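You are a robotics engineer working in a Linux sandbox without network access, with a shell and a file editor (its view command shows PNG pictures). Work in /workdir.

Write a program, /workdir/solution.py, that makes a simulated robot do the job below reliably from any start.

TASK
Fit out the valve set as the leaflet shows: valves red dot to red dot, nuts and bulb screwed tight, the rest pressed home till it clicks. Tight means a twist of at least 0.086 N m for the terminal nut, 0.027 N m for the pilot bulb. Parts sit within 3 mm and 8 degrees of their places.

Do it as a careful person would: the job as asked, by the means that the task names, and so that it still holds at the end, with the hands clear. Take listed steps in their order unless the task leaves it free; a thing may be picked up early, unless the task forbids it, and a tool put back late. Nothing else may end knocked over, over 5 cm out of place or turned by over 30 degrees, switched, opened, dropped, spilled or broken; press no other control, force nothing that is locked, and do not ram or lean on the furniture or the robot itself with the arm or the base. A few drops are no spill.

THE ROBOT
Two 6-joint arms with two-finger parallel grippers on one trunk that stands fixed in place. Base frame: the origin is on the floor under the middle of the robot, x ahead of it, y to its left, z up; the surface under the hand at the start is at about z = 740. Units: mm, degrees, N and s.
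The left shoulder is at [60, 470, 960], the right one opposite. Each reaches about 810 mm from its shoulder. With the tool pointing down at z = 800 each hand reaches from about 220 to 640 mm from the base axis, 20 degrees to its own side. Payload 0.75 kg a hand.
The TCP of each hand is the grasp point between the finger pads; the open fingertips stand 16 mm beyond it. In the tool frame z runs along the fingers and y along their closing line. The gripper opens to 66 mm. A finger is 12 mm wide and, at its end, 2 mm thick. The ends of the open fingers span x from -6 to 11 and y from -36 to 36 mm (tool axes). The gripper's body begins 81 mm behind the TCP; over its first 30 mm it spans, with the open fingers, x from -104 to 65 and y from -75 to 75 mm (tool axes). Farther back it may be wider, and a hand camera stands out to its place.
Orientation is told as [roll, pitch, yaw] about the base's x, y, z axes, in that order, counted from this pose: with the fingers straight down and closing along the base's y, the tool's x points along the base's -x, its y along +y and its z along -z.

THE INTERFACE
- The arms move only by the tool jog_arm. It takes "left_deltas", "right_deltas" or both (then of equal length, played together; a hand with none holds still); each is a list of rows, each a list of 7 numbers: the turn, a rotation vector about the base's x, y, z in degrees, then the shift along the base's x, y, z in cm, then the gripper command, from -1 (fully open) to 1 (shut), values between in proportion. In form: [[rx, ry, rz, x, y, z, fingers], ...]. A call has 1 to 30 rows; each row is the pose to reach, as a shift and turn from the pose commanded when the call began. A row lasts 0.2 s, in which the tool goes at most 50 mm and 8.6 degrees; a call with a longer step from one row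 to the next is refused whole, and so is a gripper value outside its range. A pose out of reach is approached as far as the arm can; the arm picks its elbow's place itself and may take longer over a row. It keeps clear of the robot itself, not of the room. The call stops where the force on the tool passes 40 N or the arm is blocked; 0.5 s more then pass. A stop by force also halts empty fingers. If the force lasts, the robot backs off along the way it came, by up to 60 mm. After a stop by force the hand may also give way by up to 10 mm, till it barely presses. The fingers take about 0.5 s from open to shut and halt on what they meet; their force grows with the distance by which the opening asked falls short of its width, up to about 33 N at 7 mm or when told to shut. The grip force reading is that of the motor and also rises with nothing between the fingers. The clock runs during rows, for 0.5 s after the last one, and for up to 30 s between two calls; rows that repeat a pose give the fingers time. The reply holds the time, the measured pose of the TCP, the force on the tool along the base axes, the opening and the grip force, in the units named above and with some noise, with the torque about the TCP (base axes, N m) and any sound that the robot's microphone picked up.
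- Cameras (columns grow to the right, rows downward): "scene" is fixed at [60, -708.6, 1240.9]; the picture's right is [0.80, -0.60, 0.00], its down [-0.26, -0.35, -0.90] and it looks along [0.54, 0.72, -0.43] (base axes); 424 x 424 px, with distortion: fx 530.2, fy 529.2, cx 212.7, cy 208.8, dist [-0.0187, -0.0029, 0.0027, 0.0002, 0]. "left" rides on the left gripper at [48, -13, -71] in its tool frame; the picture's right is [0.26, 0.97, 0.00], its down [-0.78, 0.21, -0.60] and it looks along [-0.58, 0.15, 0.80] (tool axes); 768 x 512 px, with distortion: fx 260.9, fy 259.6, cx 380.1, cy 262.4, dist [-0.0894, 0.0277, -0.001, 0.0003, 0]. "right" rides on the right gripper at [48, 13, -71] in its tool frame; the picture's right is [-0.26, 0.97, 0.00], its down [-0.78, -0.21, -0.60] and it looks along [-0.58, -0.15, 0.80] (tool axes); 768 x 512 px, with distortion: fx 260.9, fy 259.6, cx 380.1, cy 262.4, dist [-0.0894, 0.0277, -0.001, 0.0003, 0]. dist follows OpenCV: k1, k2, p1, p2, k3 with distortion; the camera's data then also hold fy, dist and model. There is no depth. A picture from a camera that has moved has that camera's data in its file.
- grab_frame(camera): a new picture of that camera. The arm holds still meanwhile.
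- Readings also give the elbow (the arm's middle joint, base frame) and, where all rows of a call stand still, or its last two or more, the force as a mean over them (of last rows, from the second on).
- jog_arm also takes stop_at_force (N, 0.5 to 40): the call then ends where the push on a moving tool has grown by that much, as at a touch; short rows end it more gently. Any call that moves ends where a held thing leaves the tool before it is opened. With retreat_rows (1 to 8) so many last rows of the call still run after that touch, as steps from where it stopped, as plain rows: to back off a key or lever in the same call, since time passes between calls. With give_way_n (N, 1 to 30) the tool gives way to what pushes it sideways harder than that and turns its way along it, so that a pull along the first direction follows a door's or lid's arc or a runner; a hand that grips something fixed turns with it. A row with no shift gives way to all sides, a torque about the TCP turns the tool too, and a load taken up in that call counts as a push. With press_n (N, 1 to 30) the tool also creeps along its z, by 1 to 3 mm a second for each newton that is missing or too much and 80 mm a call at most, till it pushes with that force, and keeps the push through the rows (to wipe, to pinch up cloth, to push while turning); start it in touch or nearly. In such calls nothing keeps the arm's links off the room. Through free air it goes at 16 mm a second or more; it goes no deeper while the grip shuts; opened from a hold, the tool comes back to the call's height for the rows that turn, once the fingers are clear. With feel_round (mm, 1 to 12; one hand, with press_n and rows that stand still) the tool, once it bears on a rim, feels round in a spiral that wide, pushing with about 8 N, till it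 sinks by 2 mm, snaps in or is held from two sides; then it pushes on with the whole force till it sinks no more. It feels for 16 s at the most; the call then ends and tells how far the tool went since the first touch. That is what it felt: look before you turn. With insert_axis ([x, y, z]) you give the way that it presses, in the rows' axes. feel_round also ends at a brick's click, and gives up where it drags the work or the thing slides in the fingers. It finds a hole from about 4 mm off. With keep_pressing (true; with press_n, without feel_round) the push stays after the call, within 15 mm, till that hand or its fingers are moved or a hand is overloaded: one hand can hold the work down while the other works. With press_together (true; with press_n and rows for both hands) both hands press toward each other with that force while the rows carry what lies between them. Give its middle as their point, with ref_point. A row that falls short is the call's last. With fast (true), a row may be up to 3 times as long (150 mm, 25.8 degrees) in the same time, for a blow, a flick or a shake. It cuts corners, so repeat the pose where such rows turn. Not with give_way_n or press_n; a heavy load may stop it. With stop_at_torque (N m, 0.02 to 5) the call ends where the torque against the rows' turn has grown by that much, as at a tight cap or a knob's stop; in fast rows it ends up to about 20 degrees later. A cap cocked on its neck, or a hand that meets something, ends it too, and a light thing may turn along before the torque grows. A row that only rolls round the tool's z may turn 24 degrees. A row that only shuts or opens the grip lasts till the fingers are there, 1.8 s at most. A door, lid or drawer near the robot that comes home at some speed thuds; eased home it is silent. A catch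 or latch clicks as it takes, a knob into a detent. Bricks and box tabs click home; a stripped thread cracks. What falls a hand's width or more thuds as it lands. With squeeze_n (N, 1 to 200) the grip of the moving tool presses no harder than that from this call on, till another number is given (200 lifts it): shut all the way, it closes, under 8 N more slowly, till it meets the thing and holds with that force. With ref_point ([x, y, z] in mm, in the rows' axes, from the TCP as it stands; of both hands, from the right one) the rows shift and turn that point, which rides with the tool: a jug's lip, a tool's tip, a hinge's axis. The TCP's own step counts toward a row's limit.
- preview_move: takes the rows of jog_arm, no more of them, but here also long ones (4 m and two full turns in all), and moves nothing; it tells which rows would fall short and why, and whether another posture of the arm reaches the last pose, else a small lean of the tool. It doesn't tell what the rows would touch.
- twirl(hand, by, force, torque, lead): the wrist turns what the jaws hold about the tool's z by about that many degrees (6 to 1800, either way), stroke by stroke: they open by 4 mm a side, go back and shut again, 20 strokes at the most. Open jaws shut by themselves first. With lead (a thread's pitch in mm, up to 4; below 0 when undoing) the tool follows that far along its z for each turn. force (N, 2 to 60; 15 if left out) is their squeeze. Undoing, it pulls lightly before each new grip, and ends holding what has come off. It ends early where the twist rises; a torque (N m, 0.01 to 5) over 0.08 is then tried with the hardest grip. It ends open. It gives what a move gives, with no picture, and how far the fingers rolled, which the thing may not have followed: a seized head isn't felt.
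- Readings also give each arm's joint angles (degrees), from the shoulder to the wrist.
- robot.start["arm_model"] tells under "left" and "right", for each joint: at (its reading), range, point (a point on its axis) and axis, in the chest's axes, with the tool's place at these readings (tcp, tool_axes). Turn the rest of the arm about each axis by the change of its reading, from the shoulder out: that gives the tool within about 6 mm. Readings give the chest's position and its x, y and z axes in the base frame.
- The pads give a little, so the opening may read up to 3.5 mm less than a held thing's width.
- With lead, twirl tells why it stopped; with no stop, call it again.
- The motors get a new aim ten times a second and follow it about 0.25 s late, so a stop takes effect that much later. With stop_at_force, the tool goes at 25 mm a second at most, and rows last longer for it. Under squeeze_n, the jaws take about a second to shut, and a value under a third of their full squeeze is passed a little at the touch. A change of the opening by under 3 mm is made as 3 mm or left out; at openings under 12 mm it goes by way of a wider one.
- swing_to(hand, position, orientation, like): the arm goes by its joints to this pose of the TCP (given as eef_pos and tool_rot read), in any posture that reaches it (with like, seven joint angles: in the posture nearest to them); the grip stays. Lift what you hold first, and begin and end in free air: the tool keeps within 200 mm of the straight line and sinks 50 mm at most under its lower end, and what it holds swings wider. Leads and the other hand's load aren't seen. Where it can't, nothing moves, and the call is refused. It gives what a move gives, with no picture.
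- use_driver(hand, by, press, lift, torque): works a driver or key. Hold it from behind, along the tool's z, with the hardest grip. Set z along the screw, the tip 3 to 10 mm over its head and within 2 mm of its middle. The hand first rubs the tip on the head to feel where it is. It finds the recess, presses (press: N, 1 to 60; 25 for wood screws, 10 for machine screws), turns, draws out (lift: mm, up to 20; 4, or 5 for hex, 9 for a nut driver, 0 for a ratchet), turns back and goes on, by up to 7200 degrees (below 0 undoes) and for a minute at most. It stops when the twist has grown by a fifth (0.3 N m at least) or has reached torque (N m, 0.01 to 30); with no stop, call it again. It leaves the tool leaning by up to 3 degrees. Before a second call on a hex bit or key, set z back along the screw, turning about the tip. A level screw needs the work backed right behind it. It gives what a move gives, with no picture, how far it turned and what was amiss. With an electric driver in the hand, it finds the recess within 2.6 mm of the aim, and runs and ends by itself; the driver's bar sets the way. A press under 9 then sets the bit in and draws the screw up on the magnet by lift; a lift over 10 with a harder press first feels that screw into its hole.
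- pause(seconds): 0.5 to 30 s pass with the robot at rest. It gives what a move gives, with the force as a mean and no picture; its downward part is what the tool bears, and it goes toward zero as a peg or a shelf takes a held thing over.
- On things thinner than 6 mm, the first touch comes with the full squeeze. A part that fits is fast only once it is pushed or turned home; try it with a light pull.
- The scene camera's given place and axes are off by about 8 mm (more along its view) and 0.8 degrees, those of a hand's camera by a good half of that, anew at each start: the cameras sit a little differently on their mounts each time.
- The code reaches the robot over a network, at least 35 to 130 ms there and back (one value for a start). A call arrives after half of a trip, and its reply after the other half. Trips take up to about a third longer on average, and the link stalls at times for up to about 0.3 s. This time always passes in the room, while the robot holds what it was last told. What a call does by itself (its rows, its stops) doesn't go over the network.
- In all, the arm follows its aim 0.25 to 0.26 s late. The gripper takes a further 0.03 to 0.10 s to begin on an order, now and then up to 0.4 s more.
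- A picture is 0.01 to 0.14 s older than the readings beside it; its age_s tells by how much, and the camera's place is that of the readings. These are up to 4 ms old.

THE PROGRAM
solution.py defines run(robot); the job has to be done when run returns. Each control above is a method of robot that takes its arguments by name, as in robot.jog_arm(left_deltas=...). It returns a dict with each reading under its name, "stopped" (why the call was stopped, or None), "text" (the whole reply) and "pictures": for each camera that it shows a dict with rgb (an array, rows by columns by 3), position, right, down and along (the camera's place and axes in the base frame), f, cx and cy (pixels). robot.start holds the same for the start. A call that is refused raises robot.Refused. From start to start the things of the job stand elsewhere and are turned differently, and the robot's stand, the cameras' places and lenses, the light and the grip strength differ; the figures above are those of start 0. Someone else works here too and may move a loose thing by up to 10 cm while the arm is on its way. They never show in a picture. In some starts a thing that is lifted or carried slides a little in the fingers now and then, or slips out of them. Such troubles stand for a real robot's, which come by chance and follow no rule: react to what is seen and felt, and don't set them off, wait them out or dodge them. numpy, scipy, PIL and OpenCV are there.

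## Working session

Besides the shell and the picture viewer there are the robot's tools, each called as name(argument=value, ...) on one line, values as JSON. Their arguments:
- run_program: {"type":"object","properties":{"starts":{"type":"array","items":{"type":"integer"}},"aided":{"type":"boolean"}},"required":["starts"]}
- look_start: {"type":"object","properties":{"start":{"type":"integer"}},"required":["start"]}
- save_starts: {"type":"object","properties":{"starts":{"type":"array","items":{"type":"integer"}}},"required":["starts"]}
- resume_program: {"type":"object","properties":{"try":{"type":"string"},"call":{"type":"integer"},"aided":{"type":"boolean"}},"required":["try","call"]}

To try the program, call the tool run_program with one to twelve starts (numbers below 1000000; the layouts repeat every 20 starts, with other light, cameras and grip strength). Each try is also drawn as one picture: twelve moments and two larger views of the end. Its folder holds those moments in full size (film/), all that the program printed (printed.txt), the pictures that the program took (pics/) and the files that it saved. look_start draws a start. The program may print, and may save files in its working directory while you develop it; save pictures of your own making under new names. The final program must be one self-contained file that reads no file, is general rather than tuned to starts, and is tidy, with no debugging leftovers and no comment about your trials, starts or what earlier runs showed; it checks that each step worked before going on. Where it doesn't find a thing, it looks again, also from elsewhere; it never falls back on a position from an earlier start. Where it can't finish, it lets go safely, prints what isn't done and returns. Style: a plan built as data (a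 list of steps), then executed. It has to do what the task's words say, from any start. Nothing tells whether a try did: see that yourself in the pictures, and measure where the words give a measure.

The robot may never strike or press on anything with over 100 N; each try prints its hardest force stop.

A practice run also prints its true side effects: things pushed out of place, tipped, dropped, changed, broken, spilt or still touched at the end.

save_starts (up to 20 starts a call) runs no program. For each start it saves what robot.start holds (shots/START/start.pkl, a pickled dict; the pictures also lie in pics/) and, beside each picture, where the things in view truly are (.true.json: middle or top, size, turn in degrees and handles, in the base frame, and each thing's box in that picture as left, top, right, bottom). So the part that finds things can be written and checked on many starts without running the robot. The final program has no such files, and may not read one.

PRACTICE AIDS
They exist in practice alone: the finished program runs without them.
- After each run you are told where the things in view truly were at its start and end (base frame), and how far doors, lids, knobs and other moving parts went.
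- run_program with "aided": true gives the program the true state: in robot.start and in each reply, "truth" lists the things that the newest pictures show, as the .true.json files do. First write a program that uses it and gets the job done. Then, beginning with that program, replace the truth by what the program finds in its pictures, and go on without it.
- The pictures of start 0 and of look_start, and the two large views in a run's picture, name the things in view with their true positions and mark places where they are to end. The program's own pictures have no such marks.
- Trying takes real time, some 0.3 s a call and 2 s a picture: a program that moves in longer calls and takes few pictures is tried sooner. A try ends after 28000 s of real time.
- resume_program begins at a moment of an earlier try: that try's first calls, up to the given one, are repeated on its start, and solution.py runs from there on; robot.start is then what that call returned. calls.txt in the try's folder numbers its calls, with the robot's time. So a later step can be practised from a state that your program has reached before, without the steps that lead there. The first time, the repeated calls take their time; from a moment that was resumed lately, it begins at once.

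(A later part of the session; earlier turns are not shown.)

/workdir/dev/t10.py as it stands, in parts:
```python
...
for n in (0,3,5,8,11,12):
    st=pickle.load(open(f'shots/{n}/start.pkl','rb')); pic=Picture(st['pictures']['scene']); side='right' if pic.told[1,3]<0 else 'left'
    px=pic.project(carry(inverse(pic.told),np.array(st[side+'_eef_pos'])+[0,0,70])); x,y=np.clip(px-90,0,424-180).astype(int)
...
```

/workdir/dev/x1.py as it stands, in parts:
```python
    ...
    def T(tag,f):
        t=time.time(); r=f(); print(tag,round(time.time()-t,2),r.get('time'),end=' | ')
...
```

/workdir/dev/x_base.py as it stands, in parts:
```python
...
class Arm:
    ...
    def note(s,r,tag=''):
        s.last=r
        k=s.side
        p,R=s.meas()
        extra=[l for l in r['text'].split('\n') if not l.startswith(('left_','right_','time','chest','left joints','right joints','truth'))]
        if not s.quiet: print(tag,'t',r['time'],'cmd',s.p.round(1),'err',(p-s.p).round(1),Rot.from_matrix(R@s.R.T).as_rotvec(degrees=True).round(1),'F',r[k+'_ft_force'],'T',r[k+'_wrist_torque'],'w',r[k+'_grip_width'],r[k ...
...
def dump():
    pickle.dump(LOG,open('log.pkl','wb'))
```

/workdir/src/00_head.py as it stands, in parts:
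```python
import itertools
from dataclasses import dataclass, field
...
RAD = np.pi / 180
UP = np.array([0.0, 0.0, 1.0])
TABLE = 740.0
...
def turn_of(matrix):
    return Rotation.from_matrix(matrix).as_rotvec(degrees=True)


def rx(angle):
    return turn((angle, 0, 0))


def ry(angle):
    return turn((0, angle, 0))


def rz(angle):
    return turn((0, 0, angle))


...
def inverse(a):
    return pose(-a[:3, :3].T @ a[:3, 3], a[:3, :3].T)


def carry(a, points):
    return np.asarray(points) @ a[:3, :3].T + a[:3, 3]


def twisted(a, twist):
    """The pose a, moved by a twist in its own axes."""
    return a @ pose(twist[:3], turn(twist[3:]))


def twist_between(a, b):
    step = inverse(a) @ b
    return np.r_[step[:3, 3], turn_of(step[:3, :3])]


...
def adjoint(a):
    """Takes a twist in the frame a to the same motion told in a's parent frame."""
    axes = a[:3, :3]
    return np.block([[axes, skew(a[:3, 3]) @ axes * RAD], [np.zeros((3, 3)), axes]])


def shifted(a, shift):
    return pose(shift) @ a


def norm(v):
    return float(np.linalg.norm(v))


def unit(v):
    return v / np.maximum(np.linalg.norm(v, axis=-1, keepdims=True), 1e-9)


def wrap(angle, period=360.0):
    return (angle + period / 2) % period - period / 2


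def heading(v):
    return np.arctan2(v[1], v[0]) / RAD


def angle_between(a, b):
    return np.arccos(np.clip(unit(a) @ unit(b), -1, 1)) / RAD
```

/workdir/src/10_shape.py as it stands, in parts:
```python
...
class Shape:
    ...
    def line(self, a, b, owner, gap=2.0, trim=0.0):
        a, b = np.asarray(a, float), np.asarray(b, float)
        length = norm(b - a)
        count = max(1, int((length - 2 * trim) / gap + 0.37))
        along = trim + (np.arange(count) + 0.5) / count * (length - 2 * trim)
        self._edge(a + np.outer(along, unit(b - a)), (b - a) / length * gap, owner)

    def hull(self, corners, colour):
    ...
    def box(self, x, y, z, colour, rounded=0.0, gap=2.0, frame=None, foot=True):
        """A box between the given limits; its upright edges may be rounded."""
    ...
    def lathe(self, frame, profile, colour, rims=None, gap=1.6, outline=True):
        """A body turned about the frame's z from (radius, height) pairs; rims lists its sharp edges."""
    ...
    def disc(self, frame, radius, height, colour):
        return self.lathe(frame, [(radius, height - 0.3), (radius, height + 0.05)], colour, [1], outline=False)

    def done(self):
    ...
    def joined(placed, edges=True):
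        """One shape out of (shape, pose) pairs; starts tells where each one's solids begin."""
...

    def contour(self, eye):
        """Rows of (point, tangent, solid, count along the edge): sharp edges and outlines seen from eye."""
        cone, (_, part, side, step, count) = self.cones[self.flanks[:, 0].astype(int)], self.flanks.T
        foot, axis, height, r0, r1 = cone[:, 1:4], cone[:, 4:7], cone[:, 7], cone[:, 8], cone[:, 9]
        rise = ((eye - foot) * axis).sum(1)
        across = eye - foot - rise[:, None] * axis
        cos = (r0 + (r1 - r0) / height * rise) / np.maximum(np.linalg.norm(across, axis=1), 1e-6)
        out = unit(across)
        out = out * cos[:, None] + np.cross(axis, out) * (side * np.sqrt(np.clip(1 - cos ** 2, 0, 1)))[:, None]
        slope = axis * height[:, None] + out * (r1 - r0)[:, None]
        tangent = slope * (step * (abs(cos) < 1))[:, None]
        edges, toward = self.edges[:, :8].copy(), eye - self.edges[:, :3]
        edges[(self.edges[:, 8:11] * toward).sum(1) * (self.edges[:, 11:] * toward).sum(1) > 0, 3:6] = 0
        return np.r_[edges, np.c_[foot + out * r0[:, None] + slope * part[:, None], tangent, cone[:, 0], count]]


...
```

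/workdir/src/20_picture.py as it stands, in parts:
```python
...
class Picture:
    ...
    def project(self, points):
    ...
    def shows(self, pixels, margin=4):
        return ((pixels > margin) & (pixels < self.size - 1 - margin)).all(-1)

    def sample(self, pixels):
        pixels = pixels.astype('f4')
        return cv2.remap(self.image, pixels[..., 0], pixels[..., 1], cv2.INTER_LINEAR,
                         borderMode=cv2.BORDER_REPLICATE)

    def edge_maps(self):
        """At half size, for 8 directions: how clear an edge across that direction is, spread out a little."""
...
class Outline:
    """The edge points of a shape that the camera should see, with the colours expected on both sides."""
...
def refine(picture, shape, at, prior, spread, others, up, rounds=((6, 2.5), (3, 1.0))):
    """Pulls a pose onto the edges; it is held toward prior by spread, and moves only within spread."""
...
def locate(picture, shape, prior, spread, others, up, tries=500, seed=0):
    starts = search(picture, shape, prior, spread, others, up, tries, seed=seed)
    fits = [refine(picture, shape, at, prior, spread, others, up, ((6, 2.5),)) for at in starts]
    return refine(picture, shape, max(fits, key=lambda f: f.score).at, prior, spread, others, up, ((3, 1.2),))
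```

```bash
cd /workdir; cat dev/ba.py; cat solution.py | tail -40; ls runs runs/005_start14 shots/0; cat start0/pics/000_scene.json
```

```text
from lib import *
import scipy.sparse as sp
def ba(shots,params,free,poses,iters=6,spans=(6,5,4,3,3,2),psig=3.0,priors=None,verbose=True,spacing=3.0,sig=None):
    """shots: dicts pic, make(params)->Shape (cached by key), key, pose (id), others(at)->list, pre (4x4: at=poses[id]@pre)
    priors: id->(pose, spread 6x6 in own axes)"""
    ids=list(poses); n=len(free)+6*len(ids); p0=dict(params); sig=sig or {}
    for it in range(iters):
        span=spans[min(it,len(spans)-1)]; cache={}; data=[]
        def shapes(s):
            if s['key'] not in cache: cache[s['key']]=[s['make'](params)]+[s['make']({**params,k:params[k]+1e-3}) for k in free]
            return cache[s['key']]
        for s in shots:
            S=shapes(s); at=poses[s['pose']]; pic=s['pic']
            o=Outline(pic,S[0],at,s['others'](at) if 'others' in s else [],pic.told[2,:3],spacing=spacing)
            if o.count<8: s['fit']=Fit(at,None,0,0,0); continue
            place,clear=o.edges(span); eye=inverse(at)[:3,3]
            J=np.zeros((o.count,len(free)+6)); J[:,len(free):]=np.einsum('ni,nij->nj',o.normal,o.motion())
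            base=S[0].contour(eye)
            for k,Sk in enumerate(S[1:]):
                c=Sk.contour(eye)
                if c.shape!=base.shape: print('count flip',free[k]); continue
                d=((pic.project(carry(at,c[o.index,:3]))-o.pixels)*o.normal).sum(1)*1e3
                J[:,k]=np.where(abs(d)<50,d,0)
            cols=np.r_[np.arange(len(free)),len(free)+6*ids.index(s['pose'])+np.arange(6)]
            data.append((s,o,place,clear,J,cols))
        x=np.zeros(n)
        for sigma in np.geomspace(max(span/2.5,.8),.8,5):
            H=np.zeros((n,n)); g=np.zeros(n); tot=[0,0,0]
            for k,f in enumerate(free): w=1/sig.get(f,psig)**2; H[k,k]+=w; g[k]+=w*(p0[f]-params[f])
            for j,i in enumerate(ids):
                c=slice(len(free)+6*j,len(free)+6*j+6)
                if priors and i in priors:
                    W=np.linalg.inv(priors[i][1]@priors[i][1].T); H[c,c]+=W; g[c]+=W@twist_between(poses[i],priors[i][0])
                else: H[c,c]+=np.eye(6)*1e-3
            for s,o,place,clear,J,cols in data:
                pred=J@x[cols]; lk=clear*np.exp(-.5*((place-pred[:,None])/sigma)**2); b=lk.argmax(1); r=np.arange(o.count)
                found,v=place[r,b],lk[r,b]; tr=o.weight*v*v/(lk.sum(1)+.08); w=tr/(.6*sigma)**2
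                H[np.ix_(cols,cols)]+=(J.T*w)@J; g[cols]+=(J.T*w)@found
                s['fit']=Fit(None,None,float(v@o.weight/o.weight.sum()),o.count,0,o,found,tr); s['res']=found-pred
                tot[0]+=tr@(found-pred)**2; tot[1]+=tr.sum(); tot[2]+=v.sum()/sum(d[1].count for d in data)
            x=np.linalg.solve(H,g)
        for k,f in enumerate(free): params[f]=params[f]+x[k]
        for j,i in enumerate(ids): poses[i]=twisted(poses[i],x[len(free)+6*j:len(free)+6*j+6])
        for s in shots: s['fit'].at=poses[s['pose']]
        if verbose: print('it',it,'rms %.3f support %.3f'%((tot[0]/tot[1])**.5,tot[2]),'step %.2f'%abs(x[:len(free)]).max() if free else '')
    sd=np.sqrt(np.diag(np.linalg.inv(H)))
    if verbose: print(', '.join('%s=%.2f'%(f,params[f])+('(%.1f)'%sd[k] if sd[k]>.15 else '') for k,f in enumerate(free)))
    return params,poses
def show(p): return 'dict('+','.join('%s=%g'%(k,round(float(v),2)) for k,v in p.items())+')'
from kin import rpy2R
import functools
@functools.lru_cache(None)
def jaws(w): return jaws_shape(JAW,w)
def toolpose(r,side): return pose(r[side+'_eef_pos'],rpy2R(r[side+'_tool_rot']))
def calibrate(entries):
    best=[]
    for e in entries:
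        side=e['side']; pic=Picture(e['pic']); C=inverse(toolpose(e['read'],side))@pic.told; S=jaws(e['read'][side+'_grip_width'])
        spr=adjoint(C)@np.diag([3.5,3.5,6,.4,.4,.4])
        f=locate(pic,S,inverse(C),spr,[],pic.told[2,:3],2500); f=refine(pic,S,f.at,inverse(C),spr,[],pic.told[2,:3]); best.append(f)
    b=max(best,key=lambda f:f.support); use=[f for f in best if f.support>b.support-.15 and norm(twist_between(b.at,f.at))<2]
    return twisted(b.at,np.linalg.solve(sum(f.information for f in use),sum(f.information@twist_between(b.at,f.at) for f in use)))
def survey(run):
    log=pickle.load(open(run+'/log.pkl','rb')); cal={}
    for side in('left','right'):
        es=[e for e in log if e['side']==side and e['cam']==side]
        if es: cal[side]=calibrate(es[::max(1,len(es)//6)])
    for e in log:
        e['P']=Picture(e['pic'])
        if e['cam']==e['side']:
            e['toolincam']=cal[e['side']]; e['others']=[(jaws(e['read'][e['side']+'_grip_width']),cal[e['side']])]
            e['tool']=toolpose(e['read'],e['side']); e['campose']=e['tool']@inverse(e['toolincam'])
    return log
import time
def run(robot):
    t0=time.time(); print('begin',t0%10000)
    def T(tag,f):
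        t=time.time(); r=f(); print(tag,round(time.time()-t,2),r.get('time'),end=' | ')
    for k in range(2):
        T('pause5',lambda:robot.pause(seconds=5))
        T('jog1',lambda:robot.jog_arm(left_deltas=[[0,0,0,0,1,0,-1]]))
        T('jog20',lambda:robot.jog_arm(left_deltas=[[0,0,0,0,.1*i,0,-1] for i in range(20)]))
        T('pic',lambda:robot.grab_frame(camera='left'))
        T('scene',lambda:robot.grab_frame(camera='scene'))
        T('prev',lambda:robot.preview_move(left_deltas=[[0,0,0,0,1,0,-1]]))
        c=time.process_time()
        while time.process_time()-c<2: pass
        T('jog1 after 2s cpu',lambda:robot.jog_arm(left_deltas=[[0,0,0,0,1,0,-1]]))
    print('end',time.time()%10000)
runs:
002_start6
003_start0
004_start0
005_start14
006_start14
007_start114
007_start14
007_start34
007_start54
007_start74
007_start94

runs/005_start14:
calls.txt
film
film.png
log.pkl
pics
printed.txt
solution.py

shots/0:
pics
start.pkl
{"position": [60.0, -708.6, 1240.9], "right": [0.8032, -0.5957, 0.0], "down": [-0.2574, -0.347, -0.9018], "along": [0.5372, 0.7244, -0.4321], "f": 530.2, "cx": 212.7, "cy": 208.8, "fy": 529.2, "dist": [-0.0187, -0.0029, 0.0027, 0.0002, 0], "model": "radial", "age_s": 0.022}
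```

View /workdir/start0/pics/000_scene.png

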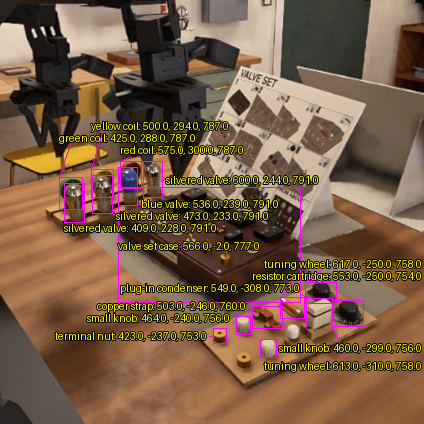

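View /workdir/start0/pics/000_right.png

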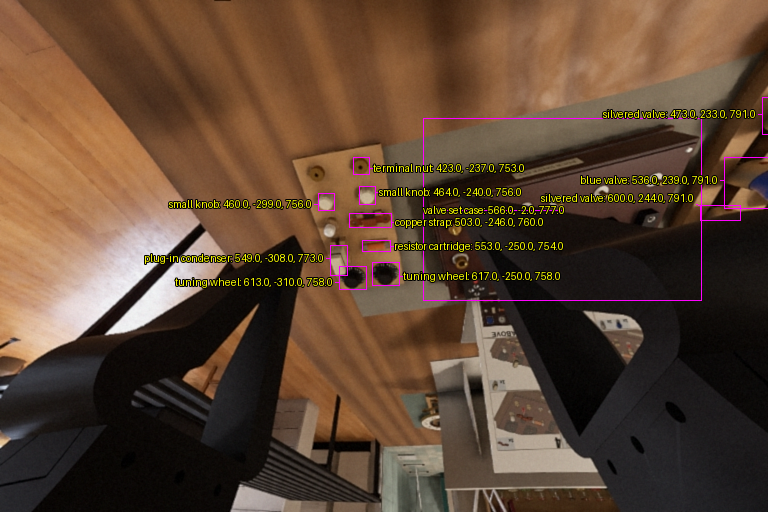

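```bash
cd /workdir; python - <<'E'
import re
s=open('src/10_shape.py').read()
s=s.replace('''    def contour(self, eye):''','''    def distance(self, points, limit=25.0):
        """About how far the nearest of the points lies outside the shape, up to limit."""
        middle, radius = self.solids[:, :3], self.solids[:, 3] + limit
        near = ((middle + radius[:, None] > points.min(0)) & (middle - radius[:, None] < points.max(0))).all(1)
        result = limit
        planes = self.blocks[near[self.block_ids]]
        if len(planes):
            result = min(result, (planes[..., :3] @ points.T + planes[..., 3:]).max(1).min())
        cones = self.cones[near[self.cones[:, 0].astype(int)]]
        if len(cones):
            foot, axis, (height, r0, r1) = cones[:, 1:4], cones[:, 4:7], cones[:, 7:].T
            rise = points @ axis.T - (foot * axis).sum(1)
            square = (points ** 2).sum(1)[:, None] - 2 * points @ foot.T + (foot ** 2).sum(1) - rise ** 2
            out = np.sqrt(np.maximum(square, 0)) - r0 - (r1 - r0) * np.clip(rise / height, 0, 1)
            over = np.maximum(-rise, rise - height)
            result = min(result, np.where((out > 0) & (over > 0), np.hypot(out, over), np.maximum(out, over)).min())
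        return float(result)

    def contour(self, eye):''')
open('src/10_shape.py','w').write(s)
E
cat > src/30_models.py <<'E'
# ----------------------------------------------------------------------------------------
# The things of the job. Each one's frame lies in the middle of its underside, z up.
# A colour is red, green, blue and how far it can be relied on.
# ----------------------------------------------------------------------------------------
BENCH, BEECH, WALNUT = (155, 120, 92, 0.5), (198, 148, 98, 1), (75, 40, 28, 0.6)
MAROON, BLACK, CHARCOAL, HOLE = (78, 46, 43, 0.6), (38, 37, 39, 0.8), (28, 27, 30, 1), (12, 12, 12, 1)
NICKEL, BRASS, COPPER, MIRROR = (185, 180, 175, 0.8), (200, 150, 55, 0.7), (175, 80, 42, 0.8), (130, 110, 90, 0)
CHINA, IVORY, OPAL, BAKELITE = (205, 195, 185, 1), (205, 190, 165, 1), (220, 208, 200, 1), (50, 42, 38, 0.8)
RED, ORANGE, BLUE = (215, 60, 55, 1), (215, 100, 50, 1), (70, 90, 170, 0.8)
GREEN, YELLOW, CRIMSON = (50, 115, 65, 1), (185, 155, 55, 1), (150, 45, 45, 1)

PANEL = 52.0
VALVE_PINS = ((-8, 0), (8, 0), (0, 11), (0, -7))


def around(middle, half):
    return middle - half, middle + half


def case_shape():
    shape, sockets = Shape(), PANEL + 13
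    shape.box((-154, 154), (-99, 99), (0, 12), WALNUT, gap=12, rounded=3)
    shape.hull(list(itertools.product((-147, 147), (-92, 92), (12, PANEL - 3))), WALNUT)
    shape.box((-145.2, 145.2), (-90.6, 90.6), (PANEL - 3, PANEL), MAROON, gap=6, rounded=3, foot=False)
    for place in itertools.product((-140, 140), (-84.4, 84.4)):
        shape.disc(place, 2.6, PANEL + 0.5, NICKEL)
    for x in (-108, -36, 36, 108):
        shape.box(around(x, 19.1), (37.8, 80), (PANEL, sockets), BLACK, rounded=3, gap=3)
        for dx, dy in VALVE_PINS:
            shape.disc((x + dx, 60.3 + dy), 4.03, sockets, NICKEL)
        shape.disc((x, 42.5), 2.9, sockets, RED)
    for x in (-120, -74, -28, 78):
        shape.box(around(x, 8.1), around(2, 17.1), (PANEL, sockets), BLACK, rounded=2, gap=3)
        for y in around(2, 9):
            shape.disc((x, y), 4.03, sockets, NICKEL)
    for x in around(26, 16.5):
        shape.box(around(x, 3), around(2, 6.56), (PANEL, PANEL + 3.7), BRASS)
        for y in around(2, 7.93):
            shape.box(around(x, 3), around(y, 1.37), (PANEL, PANEL + 10), BRASS)
    shape.lathe((124, 2), [(11.1, PANEL), (11.1, PANEL + 2.65)], CHINA)
    shape.lathe((124, 2), [(8.5, PANEL + 2.65), (8.5, PANEL + 12.8)], BRASS)
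    for place, top in (((-115, -58), 21.5), ((-57, -58), 21.5), ((-4, -60), 13.9), ((34, -60), 13.9)):
        shape.lathe(place, [(8.05, PANEL), (8.05, PANEL + 1.9)], NICKEL, [1])
        shape.lathe(place, [(2.9, PANEL + 1.9), (2.9, PANEL + top - 2), (2.06, PANEL + top)], BRASS, [0, 2])
    for place in ((80, -60), (126, -60)):
        shape.lathe(place, [(8, PANEL), (8, PANEL + 11.6)], BRASS)
        shape.lathe(place, [(2.42, PANEL + 11.6), (2.42, PANEL + 21.9), (1.6, PANEL + 22.9)], BRASS, [2])
    return shape.done()


def board_shape():
    shape = Shape().box((-59.9, 60), (-121.7, 127.3), (0, 8), BEECH, gap=4)
    shape.lathe((34, -19), [(11.1, 8), (11.1, 17.4)], BEECH, [1])
    for side in (-1, 1):
        shape.box(around(32.1 + side * 7.7, 4.5), around(31.1, 23), (8, 21), BEECH, gap=4)
        shape.box(around(-25.9, 19.45), around(30.55 + side * 7, 2), (8, 10.2), BEECH, gap=4, foot=False)
        for y in around(-19, 9.5):
            shape.box(around(-26 + side * 14, 4.8), around(y, 2.3), (8, 19), BEECH, gap=4, foot=False)
    return shape.done()


def rack_shape():
    shape = Shape().box((-63, 56.9), (-125, 125), (0, 8), BEECH, gap=6)
    for x in ((-63, -39.3), (-27.3, 14), (35.7, 56.9)):
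        shape.box(x, (-125, 125), (8, 18.4), BEECH, gap=4, foot=False)
    return shape.done()


def resistor_shape():
    shape, frame = Shape(), pose((0, 0, 6), ry(90))
    shape.lathe(frame, [(6.18, -13.9), (6.18, 13.9)], ORANGE, [])
    for ends in ((-21.1, -13.9), (13.9, 21.1)):
        shape.lathe(frame, [(5.81, z) for z in ends], NICKEL)
    return shape.done()


def bulb_shape():
    dome = [(8.38 * np.cos(a * RAD), 23.2 + 9.86 * np.sin(a * RAD)) for a in (0, 20, 40, 60, 80)]
    return Shape().lathe((0, 0), [(5, 0), (5, 17.2)], BRASS, [0]).lathe((0, 0), [(8.38, 17.2)] + dome, OPAL, [0]).done()


def strap_shape():
    shape, across = Shape(), (-6.25, 6.25)
    shape.box((-10, 10), across, (7, 8.5), COPPER)
    for side in (-1, 1):
        shape.lathe((23 * side, 0), [(8.13, 0), (8.13, 1.5)], COPPER)
        shape.disc((23 * side, 0), 2.73, 1.5, (90, 65, 45, 0.3))
        shape.box(around(15 * side, 5), across, (0, 1.5), COPPER)
        riser = shape.hull([(side * x, y, z) for x, z in ((10, 1.5), (8.5, 0), (10, 8.5), (8.5, 7)) for y in across],
                           COPPER)
        for y in across:
            shape.line((10 * side, y, 1.5), (10 * side, y, 8.5), riser)
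    return shape.done()


def nut_shape():
    return Shape().lathe((0, 0), [(9.34, 0), (9.34, 11.15)], BRASS).disc((0, 0), 2.66, 11.15, HOLE).done()


def knob_shape():
    return Shape().lathe((0, 0), [(10.35, 0), (10.35, 14.1), (8.03, 17.3)], IVORY).done()


def wheel_shape():
    profile = [(24.1, 0), (24.1, 1.5), (14, 5.04), (14.43, 5.04), (14.08, 17), (12.44, 20)]
    return Shape().lathe((0, 0), profile, BLACK, [0, 5]).done()


def condenser_shape():
    shape = Shape().box((-8.07, 8.07), (-17.14, 17.14), (11, 44.65), IVORY, rounded=2)
    shape.box((-8.17, 8.17), (-17.24, 17.24), (35, 36.6), BLACK, rounded=2)
    for y in (-9, 9):
        shape.lathe((0, y), [(2, 0), (2, 11)], NICKEL, [0])
    return shape.done()


def coil_shape(colour):
    shape, frame = Shape(), pose((0, 0, 51.6), ry(90))
    shape.lathe(frame, [(24.76, -6.58), (24.76, 6.58)], colour)
    shape.lathe(frame, [(13.33, -6.68), (13.33, 6.68)], BAKELITE, outline=False)
    shape.box((-7, 7), (-15.4, 15.4), (11.5, 29.1), BAKELITE)
    for y in (-9, 9):
        shape.lathe((0, y), [(2, 0), (2, 11.5)], NICKEL, [0])
    return shape.done()


def valve_shape(colour):
    shape = Shape().lathe((0, 0), [(14.45, 12), (14.45, 36)], MIRROR)
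    shape.lathe((0, 0), [(13.38, 36), (14.54, 43.6), (18.93, 56.15), (19.95, 69.2), (15.26, 79.4), (10.84, 83.5)],
                colour, [])
    shape.lathe((0, 0), [(2, 83.5), (1, 87)], colour, [], outline=False)
    shape.disc(pose((0, -10.47, 83.5), rx(23.5)), 2.77, 0.3, RED).disc(pose((0, -14.45, 23.1), rx(90)), 2.74, 0.1, RED)
    for place in VALVE_PINS:
        shape.lathe(place, [(1.8, 0), (1.8, 12)], NICKEL, [0])
    return shape.done()


def finger_corners(side, width):
    """In the tool's frame: the corners of a finger's inner face, and those of its back."""
    inner = [(x, side * (width / 2 + 0.1 * (16.2 - z)), z)
             for x, z in ((7.93, 16.45), (-1.98, 16.55), (-29.44, -59), (18.64, -59), (18.64, -38))]
    back = [(x, side * (width / 2 + y), z)
            for x, y, z in ((7.93, 1.8, 16.45), (-1.98, 1.8, 16.55), (-29.44, 25, -59), (19.72, 25, -59),
                            (19.72, 28.7, -44))]
    return np.array(inner), np.array(back)


@functools.lru_cache(maxsize=16)
def jaws_shape(width):
    shape = Shape()
    for side in (-1, 1):
        inner, back = finger_corners(side, width)
        finger = shape.hull(np.r_[inner, back], CHARCOAL)
        for a, b, part, gap, trim in ((inner[1], inner[2], 0.85, 1, 1.5), (back[0], back[4], 0.85, 1, 1.5),
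                                      (inner[0], inner[1], 1, 1, 1), (inner[0], inner[4], 0.8, 2, 1)):
            shape.line(a, a + part * (b - a), finger, gap, trim)
        shape.lathe(pose((16.26, side * width / 2, -49.04), rx(-90 * side)), [(10.49, 7.5), (10.49, 26.19)],
                    CHARCOAL, [1], gap=0.7, outline=False)
        shape.hull([(x, side * (width / 2 + y), z) for x in (-17, 21) for y in (8, 26) for z in (-59, -75)], CHARCOAL)
    return shape.done()
E
sed -i 's/^import itertools/import functools\nimport itertools/' src/00_head.py
cat > src/40_arm.py <<'E'
# ----------------------------------------------------------------------------------------
# The arms, as their readings tell them
# ----------------------------------------------------------------------------------------
DOWN = np.diag([-1.0, 1.0, -1.0])
UPPER_ARM, FOREARM, HAND = np.array([59.55, 0, 300]), 300.0, 199.75
JOINT_RANGE = np.array([[-170, -100, 10, -170, -100, -170], [170, 69.5, 172, 170, 120, 170]])
STIFFNESS = np.array([43, 265, 227, 78, 37, 10.4]) * RAD     # N m for a degree between aim and joint
SAG = np.array([0.0, 1.1, 0.5, 0.0, 0.0, 0.0])               # degrees that a joint hangs beyond its aim
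PLAY = np.array([0.25, 0.7, 0.3, 0.25, 0.3, 0.45])           # degrees that it stops short, either way


class Trouble(Exception):
    """A step did not go as it should."""


class Arm:
    def __init__(self, robot, side):
        self.robot, self.side = robot, side
        self.sign = 1 if side == 'left' else -1
        self.shoulder = np.array([60.0, 470.0 * self.sign, 960.0])
        self.senses = np.array([-1, 1, 1, -1, 1, -1]) if side == 'left' else np.ones(6)
        self.read(robot.start)
        self.told_mount = inverse(self.told) @ Picture(robot.start['pictures'][side]).told
        self.mount = self.told_mount
        self.aim, self.sag = self.joints - SAG, SAG.copy()
        self.fingers, self.held, self.sounds = 1 - self.width / 33, None, ''

    def chain(self, q):
        """The tool's pose at these joint angles, with each joint's axis and a point on it."""
        upper = rz(q[0]) @ ry(q[1])
        fore = upper @ ry(q[2])
        rolled = fore @ rz(q[3])
        axes = rolled @ ry(q[4]) @ rz(q[5])
        elbow = self.shoulder + upper @ UPPER_ARM
        wrist = elbow + fore[:, 2] * FOREARM
        return (pose(wrist + axes[:, 2] * HAND, axes),
                np.array([UP, upper[:, 1], upper[:, 1], fore[:, 2], rolled[:, 1], axes[:, 2]]),
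                np.array([self.shoulder, self.shoulder, elbow, wrist, wrist, wrist]))

    def forward(self, q):
        return self.chain(q)[0]

    def jacobian(self, q, point):
        """The shift of a point on the tool and the tool's turn (base axes) for a degree of each joint."""
        _, axes, pivots = self.chain(q)
        return np.c_[np.cross(axes, point - pivots) * RAD, axes].T

    def stretch(self, tool):
        return norm(tool[:3, 3] - HAND * tool[:3, 2] - self.shoulder)

    def solve(self, tool, near):
        """The joint angles for a pose, elbow up, with the wrist posture that is nearer to near."""
        wrist = tool[:3, 3] - HAND * tool[:3, 2] - self.shoulder
        upper, length = norm(UPPER_ARM), norm(wrist)
        crank = np.arctan2(UPPER_ARM[0], UPPER_ARM[2]) / RAD
        lift, bend = np.arccos(np.clip([(upper ** 2 + length ** 2 - FOREARM ** 2) / (2 * upper * length),
                                        (length ** 2 - upper ** 2 - FOREARM ** 2) / (2 * upper * FOREARM)], -1, 1)) / RAD
        q = np.array([heading(wrist), angle_between(wrist, UP) - lift - crank, bend + crank, 0, 0, 0])
        rest = (rz(q[0]) @ ry(q[1] + q[2])).T @ tool[:3, :3]
        q[3:] = heading(rest[:, 2]), angle_between(rest[:, 2], UP), heading((-rest[2, 0], rest[2, 1]))
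        both = wrap(np.array([q, q * [1, 1, 1, 1, -1, 1] + [0, 0, 0, 180, 0, 180]]))
        return both[abs(both - near).sum(1).argmin()]

    def read(self, reply):
        get = lambda name: np.array(reply[f'{self.side}_{name}'], float)
        self.joints = get('joint angles')[[0, 1, 3, 4, 5, 6]] * self.senses
        self.width, self.force = float(get('grip_width')), get('ft_force')
        self.torque = get('wrist_torque')
        self.settle_reading(pose(get('eef_pos'),
                                 Rotation.from_euler('xyz', get('tool_rot'), degrees=True).as_matrix() @ DOWN))

    def settle_reading(self, told):
        """Brings the rounded joint angles into line with the told pose."""
        own = self.forward(self.joints)
        slope = self.jacobian(self.joints, own[:3, 3])
        miss = np.r_[told[:3, 3] - own[:3, 3], turn_of(told[:3, :3] @ own[:3, :3].T)]
        self.joints = self.joints + np.linalg.solve(slope.T @ slope + 0.5 * np.eye(6), slope.T @ miss)
        self.told = self.forward(self.joints)

    def take(self, reply):
        self.read(reply)
        self.sounds += ' '.join(line for line in reply['text'].lower().splitlines() if 'sound' in line or 'heard' in line)
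        return reply['stopped']

    def send(self, aims, **options):
        """Plays one row for each set of joint aims; returns why the arm stopped, if it did."""
        for first in range(0, len(aims), 30):
            start, rows = self.forward(self.aim), []
            for aim in aims[first:first + 30]:
                tool = self.forward(aim)
                rows.append([*turn_of(tool[:3, :3] @ start[:3, :3].T).tolist(),
                             *((tool - start)[:3, 3] / 10).tolist(), float(self.fingers)])
            stopped = self.take(self.robot.jog_arm(**{self.side + '_deltas': rows}, **options))
            self.aim = self.joints - self.sag if stopped else aim
            if stopped:
                return stopped

    def swing(self, q):
        """Goes by the joints; this also makes the aim known exactly."""
        aim = q - self.sag
        tool = self.forward(aim)
        stopped = self.take(self.robot.swing_to(
            hand=self.side, position=tool[:3, 3].tolist(), like=np.insert(aim * self.senses, 2, 0).tolist(),
            orientation=Rotation.from_matrix(tool[:3, :3] @ DOWN).as_euler('xyz', degrees=True).tolist()))
        self.aim = self.joints - self.sag if stopped else aim
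        return stopped

    def trace(self, path, **options):
        """Moves the joints themselves along a path, aiming beyond it by what they will trail."""
        lag, before, aims = self.joints - self.aim, self.joints, []
        for q in path:
            share = np.clip((q - before) / 0.12, -1, 1)
            lag = lag + abs(share) * (self.sag - np.sign(share) * PLAY - lag)
            before = np.where(abs(share) == 1, q, before)
            aims.append(q - lag)
        start = self.joints
        stopped = self.send(self.spaced(aims), **options)
        return stopped, np.clip(abs(path[-1] - start) / 1.0, 0, 1) * (self.joints - path[-1])

    def spaced(self, aims):
        """The same way in steps that are short enough for a row."""
        result, last = [], self.aim
        for aim in aims:
            step = twist_between(self.forward(last), self.forward(aim))
            count = int(max(norm(step[:3]) / 40, norm(step[3:]) / 7.5)) + 1
            result += [last + (aim - last) * (k + 1) / count for k in range(count)]
            last = aim
        return result

    def yielding(self, q, point, force, torque=(0, 0, 0)):
        """How far beyond q the joints are to aim for the tool to push so at that point."""
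        return self.jacobian(q, point).T @ np.r_[np.array(force) / RAD / 1000, torque] / STIFFNESS

    def open(self, width, **options):
        self.fingers = float(np.clip(1 - width / 33, -1, 1))
        return self.send([self.aim], **options)
E
cat > src/50_world.py <<'E'
# ----------------------------------------------------------------------------------------
# Where things truly are. One Kalman filter holds the arms' reading errors and the places
# of the case, the board and the rack; each part rides on one of these or on a hand.
# ----------------------------------------------------------------------------------------
ARM_DOUBT = np.r_[0.5, 0.5, 0.5, 1.5, 1.5, 3.5, [3.0] * 3, [1.0] * 3, [0.3] * 3, [0.3] * 3, [0.12] * 3]
LOCAL = slice(15, 21)


@dataclass(eq=False)
class Thing:
    name: str
    shape: Shape
    parent: object = None
    at: np.ndarray = field(default_factory=pose)
    kind: object = None
    doubt: np.ndarray = None


def sweep(picture, camera, shape, at, radius, yaws, pitch=1.4, keep=6):
    """Slides and turns a shape over the table in a view from straight above; the likeliest poses."""
    middle, size = at[:3, 3], norm(shape.solids[:, :3].max(0) - shape.solids[:, :3].min(0)) / 2 + 40
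    count = 2 * int((radius + size + 30) / pitch)
    view = pose(camera[:3, 3], np.diag([1.0, -1.0, -1.0]))
    focus = (camera[2, 3] - middle[2]) / pitch
    centre = count / 2 - carry(inverse(view), middle)[:2] / pitch
    rays = np.dstack([(np.indices((count, count)).T - centre) / focus, np.ones((count, count))]).astype('f4')
    pixels = picture.project(rays @ (view[:3, :3].T @ camera[:3, :3]).astype('f4'))
    top = Picture(dict(rgb=picture.sample(pixels).astype('u1'), f=focus, cx=centre[0], cy=centre[1],
                       position=view[:3, 3], right=view[:3, 0], down=view[:3, 1], along=view[:3, 2]))
    maps = top.edge_maps() * picture.shows(pixels, 8)[::2, ::2]
    steps = np.arange(-radius, radius + 1, 2.2 * pitch, dtype='f4')
    found = []
    for yaw in yaws:
        turned = pose(middle, rz(yaw) @ at[:3, :3])
        outline = Outline(top, shape, inverse(view) @ turned, [], -UP, spacing=5.0)
        use = np.arange(0, outline.count, outline.count // 200 + 1)
        scale = focus / 2 / carry(outline.at, outline.points[use])[:, 2:]
        x, y = (np.clip(outline.pixels[use, k, None] / 2 + 0.25 + sign * scale * steps, 0, count // 2 - 1).astype(int)
                for k, sign in ((0, 1), (1, -1)))
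        plane = np.round(np.arctan2(*outline.normal[use].T[::-1]) / np.pi * 8).astype(int) % 8
        merit = np.zeros((len(steps), len(steps)), 'f4')
        for k, weight in enumerate(outline.weight[use] / outline.weight[use].sum()):
            merit += weight * maps[plane[k]][y[k]][:, x[k]]
        peaks = np.argwhere(merit == cv2.dilate(merit, np.ones((5, 5), 'u1')))
        for row, column in peaks[np.argsort(-merit[tuple(peaks.T)])[:keep]]:
            found.append((merit[row, column], shifted(turned, (steps[column], steps[row], 0))))
    return [at for _, at in sorted(found, key=lambda pair: -pair[0])[:keep]]


class World:
    def __init__(self, robot, stands, parts):
        self.robot, self.stands, self.parts = robot, stands, parts
        self.arms = {side: Arm(robot, side) for side in ('left', 'right')}
        self.slots, self.last_look, doubts = {}, {}, []
        for owner in [*self.arms.values(), *stands.values()]:
            doubt = ARM_DOUBT if isinstance(owner, Arm) else [100, 100, 0.5, 30]
            self.slots[owner] = np.arange(len(doubts), len(doubts) + len(doubt))
            doubts += list(doubt)
        self.state, self.variance = np.zeros(len(doubts)), np.diag(np.square(doubts))
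        self.mount_fits = {arm: [] for arm in self.arms.values()}

    def tool(self, arm, q=None, state=None):
        """The tool's true pose at the joint readings q."""
        errors = (self.state if state is None else state)[self.slots[arm]]
        q = arm.joints if q is None else q
        return twisted(shifted(arm.forward(q + errors[:6]), errors[6:9]), errors[9:15] + errors[LOCAL])

    def joints(self, arm, tool, near=None):
        """The joint readings at which the tool truly has this pose."""
        errors = self.state[self.slots[arm]]
        plain = shifted(tool, -errors[6:9]) @ inverse(twisted(pose(), errors[9:15] + errors[LOCAL]))
        return arm.solve(plain, arm.joints if near is None else near) - errors[:6]

    def camera(self, arm, state=None):
        return self.tool(arm, state=state) @ arm.mount

    def pose(self, thing, state=None):
        if isinstance(thing, Arm):
            return self.tool(thing, state=state)
        if thing in self.slots:
            x, y, z, yaw = (self.state if state is None else state)[self.slots[thing]]
            return pose(thing.at[:3, 3] + (x, y, z), rz(yaw) @ thing.at[:3, :3])
        return thing.at if thing.parent is None else self.pose(thing.parent, state) @ thing.at

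    def attach(self, part, parent, at=None):
        """Lets a part, at that pose in the base frame, ride on another parent."""
        at = self.pose(part) if at is None else at
        part.parent, part.at = parent, at if parent is None else inverse(self.pose(parent)) @ at

    def laden(self, stand, without=None):
        riders = [(part.shape, part.at) for part in self.parts.values() if part.parent is stand and part is not without]
        return Shape.joined([(stand.shape, pose())] + riders)

    def others(self, arm, *left_out):
        """All that may hide or lie behind something, in the frame of the arm's camera."""
        into = inverse(self.camera(arm))
        things = [*self.stands.values(), *self.parts.values()]
        return [(jaws_shape(round(arm.width, 1)), inverse(arm.mount))] + [
            (thing.shape, into @ self.pose(thing)) for thing in things
            if thing not in left_out and thing.parent not in left_out]

    def look(self, arm):
        picture = Picture(self.robot.grab_frame(camera=arm.side)['pictures'][arm.side])
        arm.settle_reading(picture.told @ inverse(arm.told_mount))
        local = self.slots[arm][LOCAL]
        kept = 0.93 * np.exp(-norm(arm.joints - self.last_look.get(arm, arm.joints)) / 30)
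        self.state[local] *= kept
        self.variance[local] *= kept
        self.variance[:, local] *= kept
        self.variance[local, local] += (1 - kept ** 2) * ARM_DOUBT[LOCAL] ** 2
        self.last_look[arm] = arm.joints
        return picture

    def calibrate(self, arm, picture):
        """Finds from the fingers' edges how the camera sits on its mount; tells whether it is sure."""
        prior, jaws, up = inverse(arm.told_mount), jaws_shape(round(arm.width, 1)), picture.told[2, :3]
        spread = adjoint(arm.told_mount) @ np.diag([3.5, 3.5, 6, 0.4, 0.4, 0.4])
        fits = self.mount_fits[arm]
        sure = any(fit.support > 0.7 for fit in fits)
        start = inverse(arm.mount) if sure else locate(picture, jaws, prior, spread, [], up, 2500, len(fits)).at
        fit = refine(picture, jaws, start, prior, spread, [], up)
        fits.append(Fit(fit.at, fit.information, fit.support, fit.count, fit.score))
        best = max(fits, key=lambda f: f.support)
        use = [f for f in fits if f.support > best.support - 0.15 and norm(twist_between(best.at, f.at)) < 2]
        weights = [f.information + np.linalg.inv(spread @ spread.T) for f in use]
        pull = sum(weight @ twist_between(best.at, f.at) for weight, f in zip(weights, use))
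        arm.mount = inverse(twisted(best.at, np.linalg.solve(sum(weights), pull)))
        return best.support > 0.7

    def _expect(self, arm, stand, state):
        """The stand's pose in the camera, and how its twist depends on the state."""
        seen = lambda s: inverse(self.camera(arm, s)) @ self.pose(stand, s)
        at, slope = seen(state), np.zeros((6, len(state)))
        for k in np.r_[self.slots[arm], self.slots[stand]]:
            slope[:, k] = twist_between(at, seen(state + 0.01 * (np.arange(len(state)) == k))) * 100
        return at, slope

    def _learn(self, arm, stand, fit):
        noise = np.linalg.inv(fit.information + 1e-4 * np.eye(6)) + np.diag([0.08] * 3 + [0.04] * 3) ** 2
        state = self.state
        for _ in range(3):
            at, slope = self._expect(arm, stand, state)
            gain = self.variance @ slope.T @ np.linalg.inv(slope @ self.variance @ slope.T + noise)
            step = self.state + gain @ (twist_between(at, fit.at) + slope @ (state - self.state)) - state
            state = state + step
            if abs(step).max() < 0.5:
                break
        self.state, self.variance = state, self.variance - gain @ slope @ self.variance
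        self.variance = (self.variance + self.variance.T) / 2

    def track(self, arm, picture, stand, without=None):
        """Fits a stand near where it is thought to be and learns from it; tells whether it was there."""
        at, slope = self._expect(arm, stand, self.state)
        spread = np.linalg.cholesky(2 * slope @ self.variance @ slope.T + np.diag([0.5] * 3 + [0.25] * 3) ** 2)
        shape, others = self.laden(stand, without), self.others(arm, stand)
        if without is not None and without.parent is stand:
            others.append((without.shape, at @ without.at))
        fit = locate(picture, shape, at, spread, others, self.camera(arm)[2, :3])
        note('track', picture, stand.name, fit, twist_between(at, fit.at))
        if fit.support < 0.38 or fit.count < 50:
            return False
        self._learn(arm, stand, fit)
        return True

    def find(self, arm, picture, stand, radius, yaws):
        """Searches a picture widely for a stand, forgetting where it was; tells whether it was found."""
        camera, shape = self.camera(arm), self.laden(stand)
        others, fits = [(jaws_shape(round(arm.width, 1)), inverse(arm.mount))], []
        for at in sweep(picture, camera, shape, self.pose(stand), radius, yaws):
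            at = inverse(camera) @ at
            spread = np.diag([3.5, 3.5, 0, 1.8, 1.8, 2.2])
            spread[:3, 2] = 9 * unit(inverse(at)[:3, 3])
            fit = locate(picture, shape, at, spread, others, camera[2, :3])
            fits.append(refine(picture, shape, fit.at, fit.at, spread, others, camera[2, :3]))
            if fits[-1].support > 0.55:
                break
        fit = max(fits, key=lambda f: f.support * (f.count >= 80))
        note('find', picture, stand.name, fit, [round(f.support, 2) for f in fits])
        if fit.support < 0.4 or fit.count < 80:
            return False
        at, slots = camera @ fit.at, self.slots[stand]
        stand.at = pose((*at[:2, 3], TABLE), rz(heading(at[:, 0])))
        slots = slots[[0, 1, 3]]
        self.state[slots], self.variance[slots], self.variance[:, slots] = 0, 0, 0
        self.variance[slots, slots] = 50 ** 2
        self._learn(arm, stand, fit)
        return True
E
python - <<'E'
import pickle
s=pickle.load(open('/workdir/shots/0/start.pkl','rb'))
print(s.keys()); print(s['text'][:1500] if 'text' in s else '')
E
tail -5 runs/005_start14/calls.txt | cut -c1-300
```

```text
dict_keys(['stopped', 'text', 'time', 'left_eef_pos', 'left_tool_rot', 'left_ft_force', 'left_wrist_torque', 'left_grip_width', 'left_grasp_force', 'left_joint angles', 'left_elbow', 'right_eef_pos', 'right_tool_rot', 'right_ft_force', 'right_wrist_torque', 'right_grip_width', 'right_grasp_force', 'right_joint angles', 'right_elbow', 'chest position', 'chest axes', 'pictures', 'arm_model'])
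time: 0.0
left_eef_pos: [337.0, 105.0, 970.2]
left_tool_rot: [1.1, 0.8, -0.2]
left_ft_force: [-0.4, -0.3, -1.4]
left_wrist_torque: [-0.01, -0.01, -0.01]
left_grip_width: 66.0
left_grasp_force: 0.0
left_joint angles: [52.8, 21.8, 0.0, 77.2, 0.0, 82.4, 52.5]
left_elbow: [161.0, 336.8, 1217.1]
right_eef_pos: [369.8, -193.4, 1019.9]
right_tool_rot: [-0.8, 1.0, 0.2]
right_ft_force: [-0.3, 0.1, 0.3]
right_wrist_torque: [-0.04, 0.02, -0.01]
right_grip_width: 66.0
right_grasp_force: 0.0
right_joint angles: [41.7, 12.0, 0.0, 82.1, 0.1, 87.2, 41.5]
right_elbow: [150.1, -390.1, 1241.0]
chest position: [-0.0, -0.2, 960.0]
chest axes: [[1.0, -0.0002, 0.0], [0.0002, 1.0, 0.0], [0.0, 0.0, 1.0]]
118 135.9 s grab_frame
119 137.7 s jog_arm
120 137.7 s grab_frame
121 139.5 s jog_arm
122 139.5 s grab_frame
```

```bash
cd /workdir; cat > dev/debug.py <<'E'
import time, pickle, os, sys
np.set_printoptions(precision=2,suppress=True,linewidth=220)
_LOG=open('log.txt','w',buffering=1) if os.path.basename(os.getcwd())!='workdir' else sys.stdout
_N=dict(call=0,ov=0,t=0.0); CALLS=[]
def _fmt(a):
    if isinstance(a,Fit): return 'sup %.2f n %d'%(a.support,a.count)
    if isinstance(a,(float,np.floating)): return '%.2f'%a
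    if isinstance(a,Thing): return a.name
    return str(a)
def overlay(pic,fits,name):
    im=cv2.resize((((pic.rgb/255.)**.7)*255).astype('u1'),None,fx=2,fy=2,interpolation=cv2.INTER_CUBIC)
    for o in fits:
        if o.outline is None: continue
        px=pic.project(carry(o.at,o.outline.points))
        for p,t,n in zip(px,o.trust,o.outline.normal):
            a=((p+.5)*2-.5); d=n[::-1]*[-1,1]*1.2
            cv2.line(im,tuple(((a-d)*16).astype(int)),tuple(((a+d)*16).astype(int)),(0,255,0) if t>.15 else (255,0,255),1,cv2.LINE_AA,4)
    os.makedirs('ov',exist_ok=True); cv2.imwrite('ov/%s.jpg'%name,im[::-1,::-1,::-1],[cv2.IMWRITE_JPEG_QUALITY,88])
def note(tag,*args):
    if args and isinstance(args[0],Picture):
        pic=args[0]; args=args[1:]; pic.fits=getattr(pic,'fits',[])+[a for a in args if isinstance(a,Fit)]
        pic.tag=getattr(pic,'tag','%04d'%_N['call']); overlay(pic,pic.fits,pic.tag)
    print('  [%d] %s'%(_N['call'],tag),*map(_fmt,args),file=_LOG)
class Spy:
    def __init__(s,robot): s._r=robot; s.start=robot.start; s.Refused=robot.Refused; s.last=robot.start
    def __getattr__(s,name):
        f=getattr(s._r,name)
        def call(**kw):
            try: r=f(**kw)
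            except s.Refused as e:
                print('REFUSED',name,e,file=_LOG); raise
            _N['call']+=1
            if 'truth' in r: s.truth=r['truth']
            if 'time' in r:
                k=kw.get('hand') or ('left' if 'left_deltas' in kw else 'right'); s.last=r
                extra=[l for l in r['text'].split('\n') if l and not l.startswith(('left_','right_','time','chest','left joints','right joints','truth'))]
                opt={a:b for a,b in kw.items() if a not in('hand','left_deltas','right_deltas','position','orientation','like')}
                print('%d %s %s%s t%.1f'%(_N['call'],name[:5],k[0],len(kw.get(k+'_deltas',[])) or '',r['time']),r[k+'_eef_pos'],'F',r[k+'_ft_force'],'T',r[k+'_wrist_torque'],'w',r[k+'_grip_width'],r[k+'_grasp_force'],opt or '',r['stopped'] or '',extra or '',file=_LOG)
            return r
        return call
E
cat > dev/build.py <<'E'
import glob,sys,re
extra=sys.argv[1:]
src=sorted(glob.glob('/workdir/src/*.py'))
text='\n\n'.join(open(f).read().strip('\n')+'\n' for f in src)
if extra==['final']:
    text=''.join(l for l in text.splitlines(True) if not l.strip().startswith('note('))
else:
    text+='\n\n'+open('/workdir/dev/debug.py').read()
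    for f in extra: text+='\n\n'+open('/workdir/dev/'+f).read()
    text+='\n_run=run\ndef run(robot):\n    c=time.process_time()\n    try: _run(Spy(robot))\n    finally: print("cpu %.0f calls %d"%(time.process_time()-c,_N["call"]))\n'
compile(text,'solution.py','exec'); open('/workdir/solution.py','w').write(text); print(len(text.splitlines()),'lines')
E
cat > dev/x2.py <<'E'
def lean(place,az,tilt): return pose(place,rz(az)@ry(-tilt)@DOWN)
def furnish():
    case=Thing('case',case_shape(),at=pose((530,-10,TABLE),rz(-90))); board=Thing('board',board_shape(),at=pose((520,-290,TABLE),rz(-90))); rack=Thing('rack',rack_shape(),at=pose((520,240,TABLE),rz(-90)))
    P=[('resistor',resistor_shape(),board,(-25.8,30.55,8)),('bulb',bulb_shape(),board,(34,-19,8)),('strap',strap_shape(),board,(-26,-19,16)),('condenser',condenser_shape(),board,(32.1,31.1,10))]
    for k,d in enumerate((-30,30)): P+=[('nut%d'%k,nut_shape(),board,(d,-100,8)),('knob%d'%k,knob_shape(),board,(d,-59,8)),('wheel%d'%k,wheel_shape(),board,(d,95,8))]
    P+=[('coil%d'%k,coil_shape(c),rack,(-33.15,75*(k-1),8)) for k,c in enumerate((GREEN,YELLOW,CRIMSON))]
    P+=[('valve%d'%k,valve_shape(BLUE if k==2 else MIRROR),rack,(25,-96+64*k,8)) for k in range(4)]
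    return dict(case=case,board=board,rack=rack),{n:Thing(n,s,p,pose(a)) for n,s,p,a in P}
def line(W,arm,T,n=None):
    a=W.tool(arm); tw=twist_between(a,T); n=n or int(max(norm(tw[:3])/12,norm(tw[3:])/5))+1; q=arm.joints; path=[]
    for k in range(1,n+1): q=W.joints(arm,twisted(a,tw*k/n),q); path.append(q)
    st,miss=arm.trace(path)
    note('line','miss',miss,'err',(W.tool(arm)-T)[:3,3],'e',arm.joints-arm.aim,'q',arm.joints)
    DATA.append(('line',arm.side,arm.joints.copy(),arm.aim.copy(),arm.force,arm.torque,path[-1]-path[0]))
    arm.sag=arm.sag+miss*.7
DATA=[]
def run(robot):
    W=World(robot,*furnish()); L,R=W.arms['left'],W.arms['right']; S=W.stands
    def swing(arm,T):
        q=W.joints(arm,T,np.array([0,0,0,0,70,0])); q0=arm.joints; arm.swing(q); note('swing','dq',q-q0,'e',arm.joints-arm.aim,'q',arm.joints)
        DATA.append(('swing',arm.side,arm.joints.copy(),arm.aim.copy(),arm.force,arm.torque,q-q0))
    def look(arm,*names):
        p=W.look(arm); W.calibrate(arm,p)
        for n in names: W.track(arm,p,S[n])
    for arm,name,y in((L,'rack',250),(R,'board',-290)):
        swing(arm,lean((420,y,1000),0,5)); p=W.look(arm); note('cal',W.calibrate(arm,p),W.mount_fits[arm][-1])
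        W.find(arm,p,S[name],130,np.arange(-45,46,4.5))
    swing(R,lean((400,-70,1000),10,10)); p=W.look(R); note('cal',W.calibrate(R,p),W.mount_fits[R][-1]); W.find(R,p,S['case'],130,np.arange(-30,31,3.)); W.track(R,p,S['board'])
    at=lambda n,*v: carry(W.pose(S[n]),v)
    swing(R,lean(at('case',60,-70,170),30,20)); look(R,'case','board')
    swing(R,lean(at('board',0,-30,130),0,0)); look(R,'board','case')
    swing(L,lean(at('case',-60,-70,170),-30,20)); look(L,'case','rack')
    swing(L,lean(at('rack',0,-70,190),0,0)); look(L,'rack','case')
    for n in S: T=W.pose(S[n]); print(n,T[:3,3],'%.1f'%heading(T[:,0]))
    for n in('strap','valve2','nut0'): print(n,W.pose(W.parts[n])[:3,3])
    for arm in(L,R): print(arm.side,W.state[W.slots[arm]][:15],[round(f.support,2) for f in W.mount_fits[arm]])
    def push(arm,T,tests):
        swing(arm,shifted(T,(0,0,110)));line(W,arm,shifted(T,(0,0,30))); line(W,arm,shifted(T,(0,0,10))); line(W,arm,shifted(T,(0,0,4))); line(W,arm,shifted(T,(0,0,-2)))
        tip=carry(arm.told,(3,0,16)); q=arm.joints; base=arm.aim
        base=base+arm.yielding(q,tip,(0,0,-3))
        for F,M in tests:
            aim=base+arm.yielding(q,tip,F,M); a0=arm.aim
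            arm.send([a0+(aim-a0)*k/3 for k in(1,2,3,3)])
            note('push',F,M,'e',arm.joints-arm.aim,'dq',arm.joints-q,'tip',carry(W.tool(arm),(3,0,16.5)))
            DATA.append(('push',arm.side,arm.joints.copy(),arm.aim.copy(),arm.force,arm.torque,(F,M)))
        arm.send([arm.aim+(base-arm.aim)*k/3 for k in(1,2,3)])
        line(W,arm,shifted(T,(0,0,110)))
    Z=(0,0,0); V=[((0,0,-f),Z) for f in(0,5,10,20,30)]
    push(R,lean((300,-330,756.5),0,0),V[:4]+[((8,0,-20),Z),((-8,0,-20),Z),((0,8,-20),Z),((0,-8,-20),Z),((0,0,-20),(0,0,.3)),((0,0,-20),(0,0,-.3))])
    swing(R,lean((350,-300,950),0,0))
    L.open(0)
    T=lean(at('case',-95,-28,PANEL),-40,35); T=T@pose((-2,0,-17.5)); push(L,T,V)
    pickle.dump(DATA,open('data.pkl','wb'))
E
python dev/build.py x2.py
```

```text
1113 lines
```

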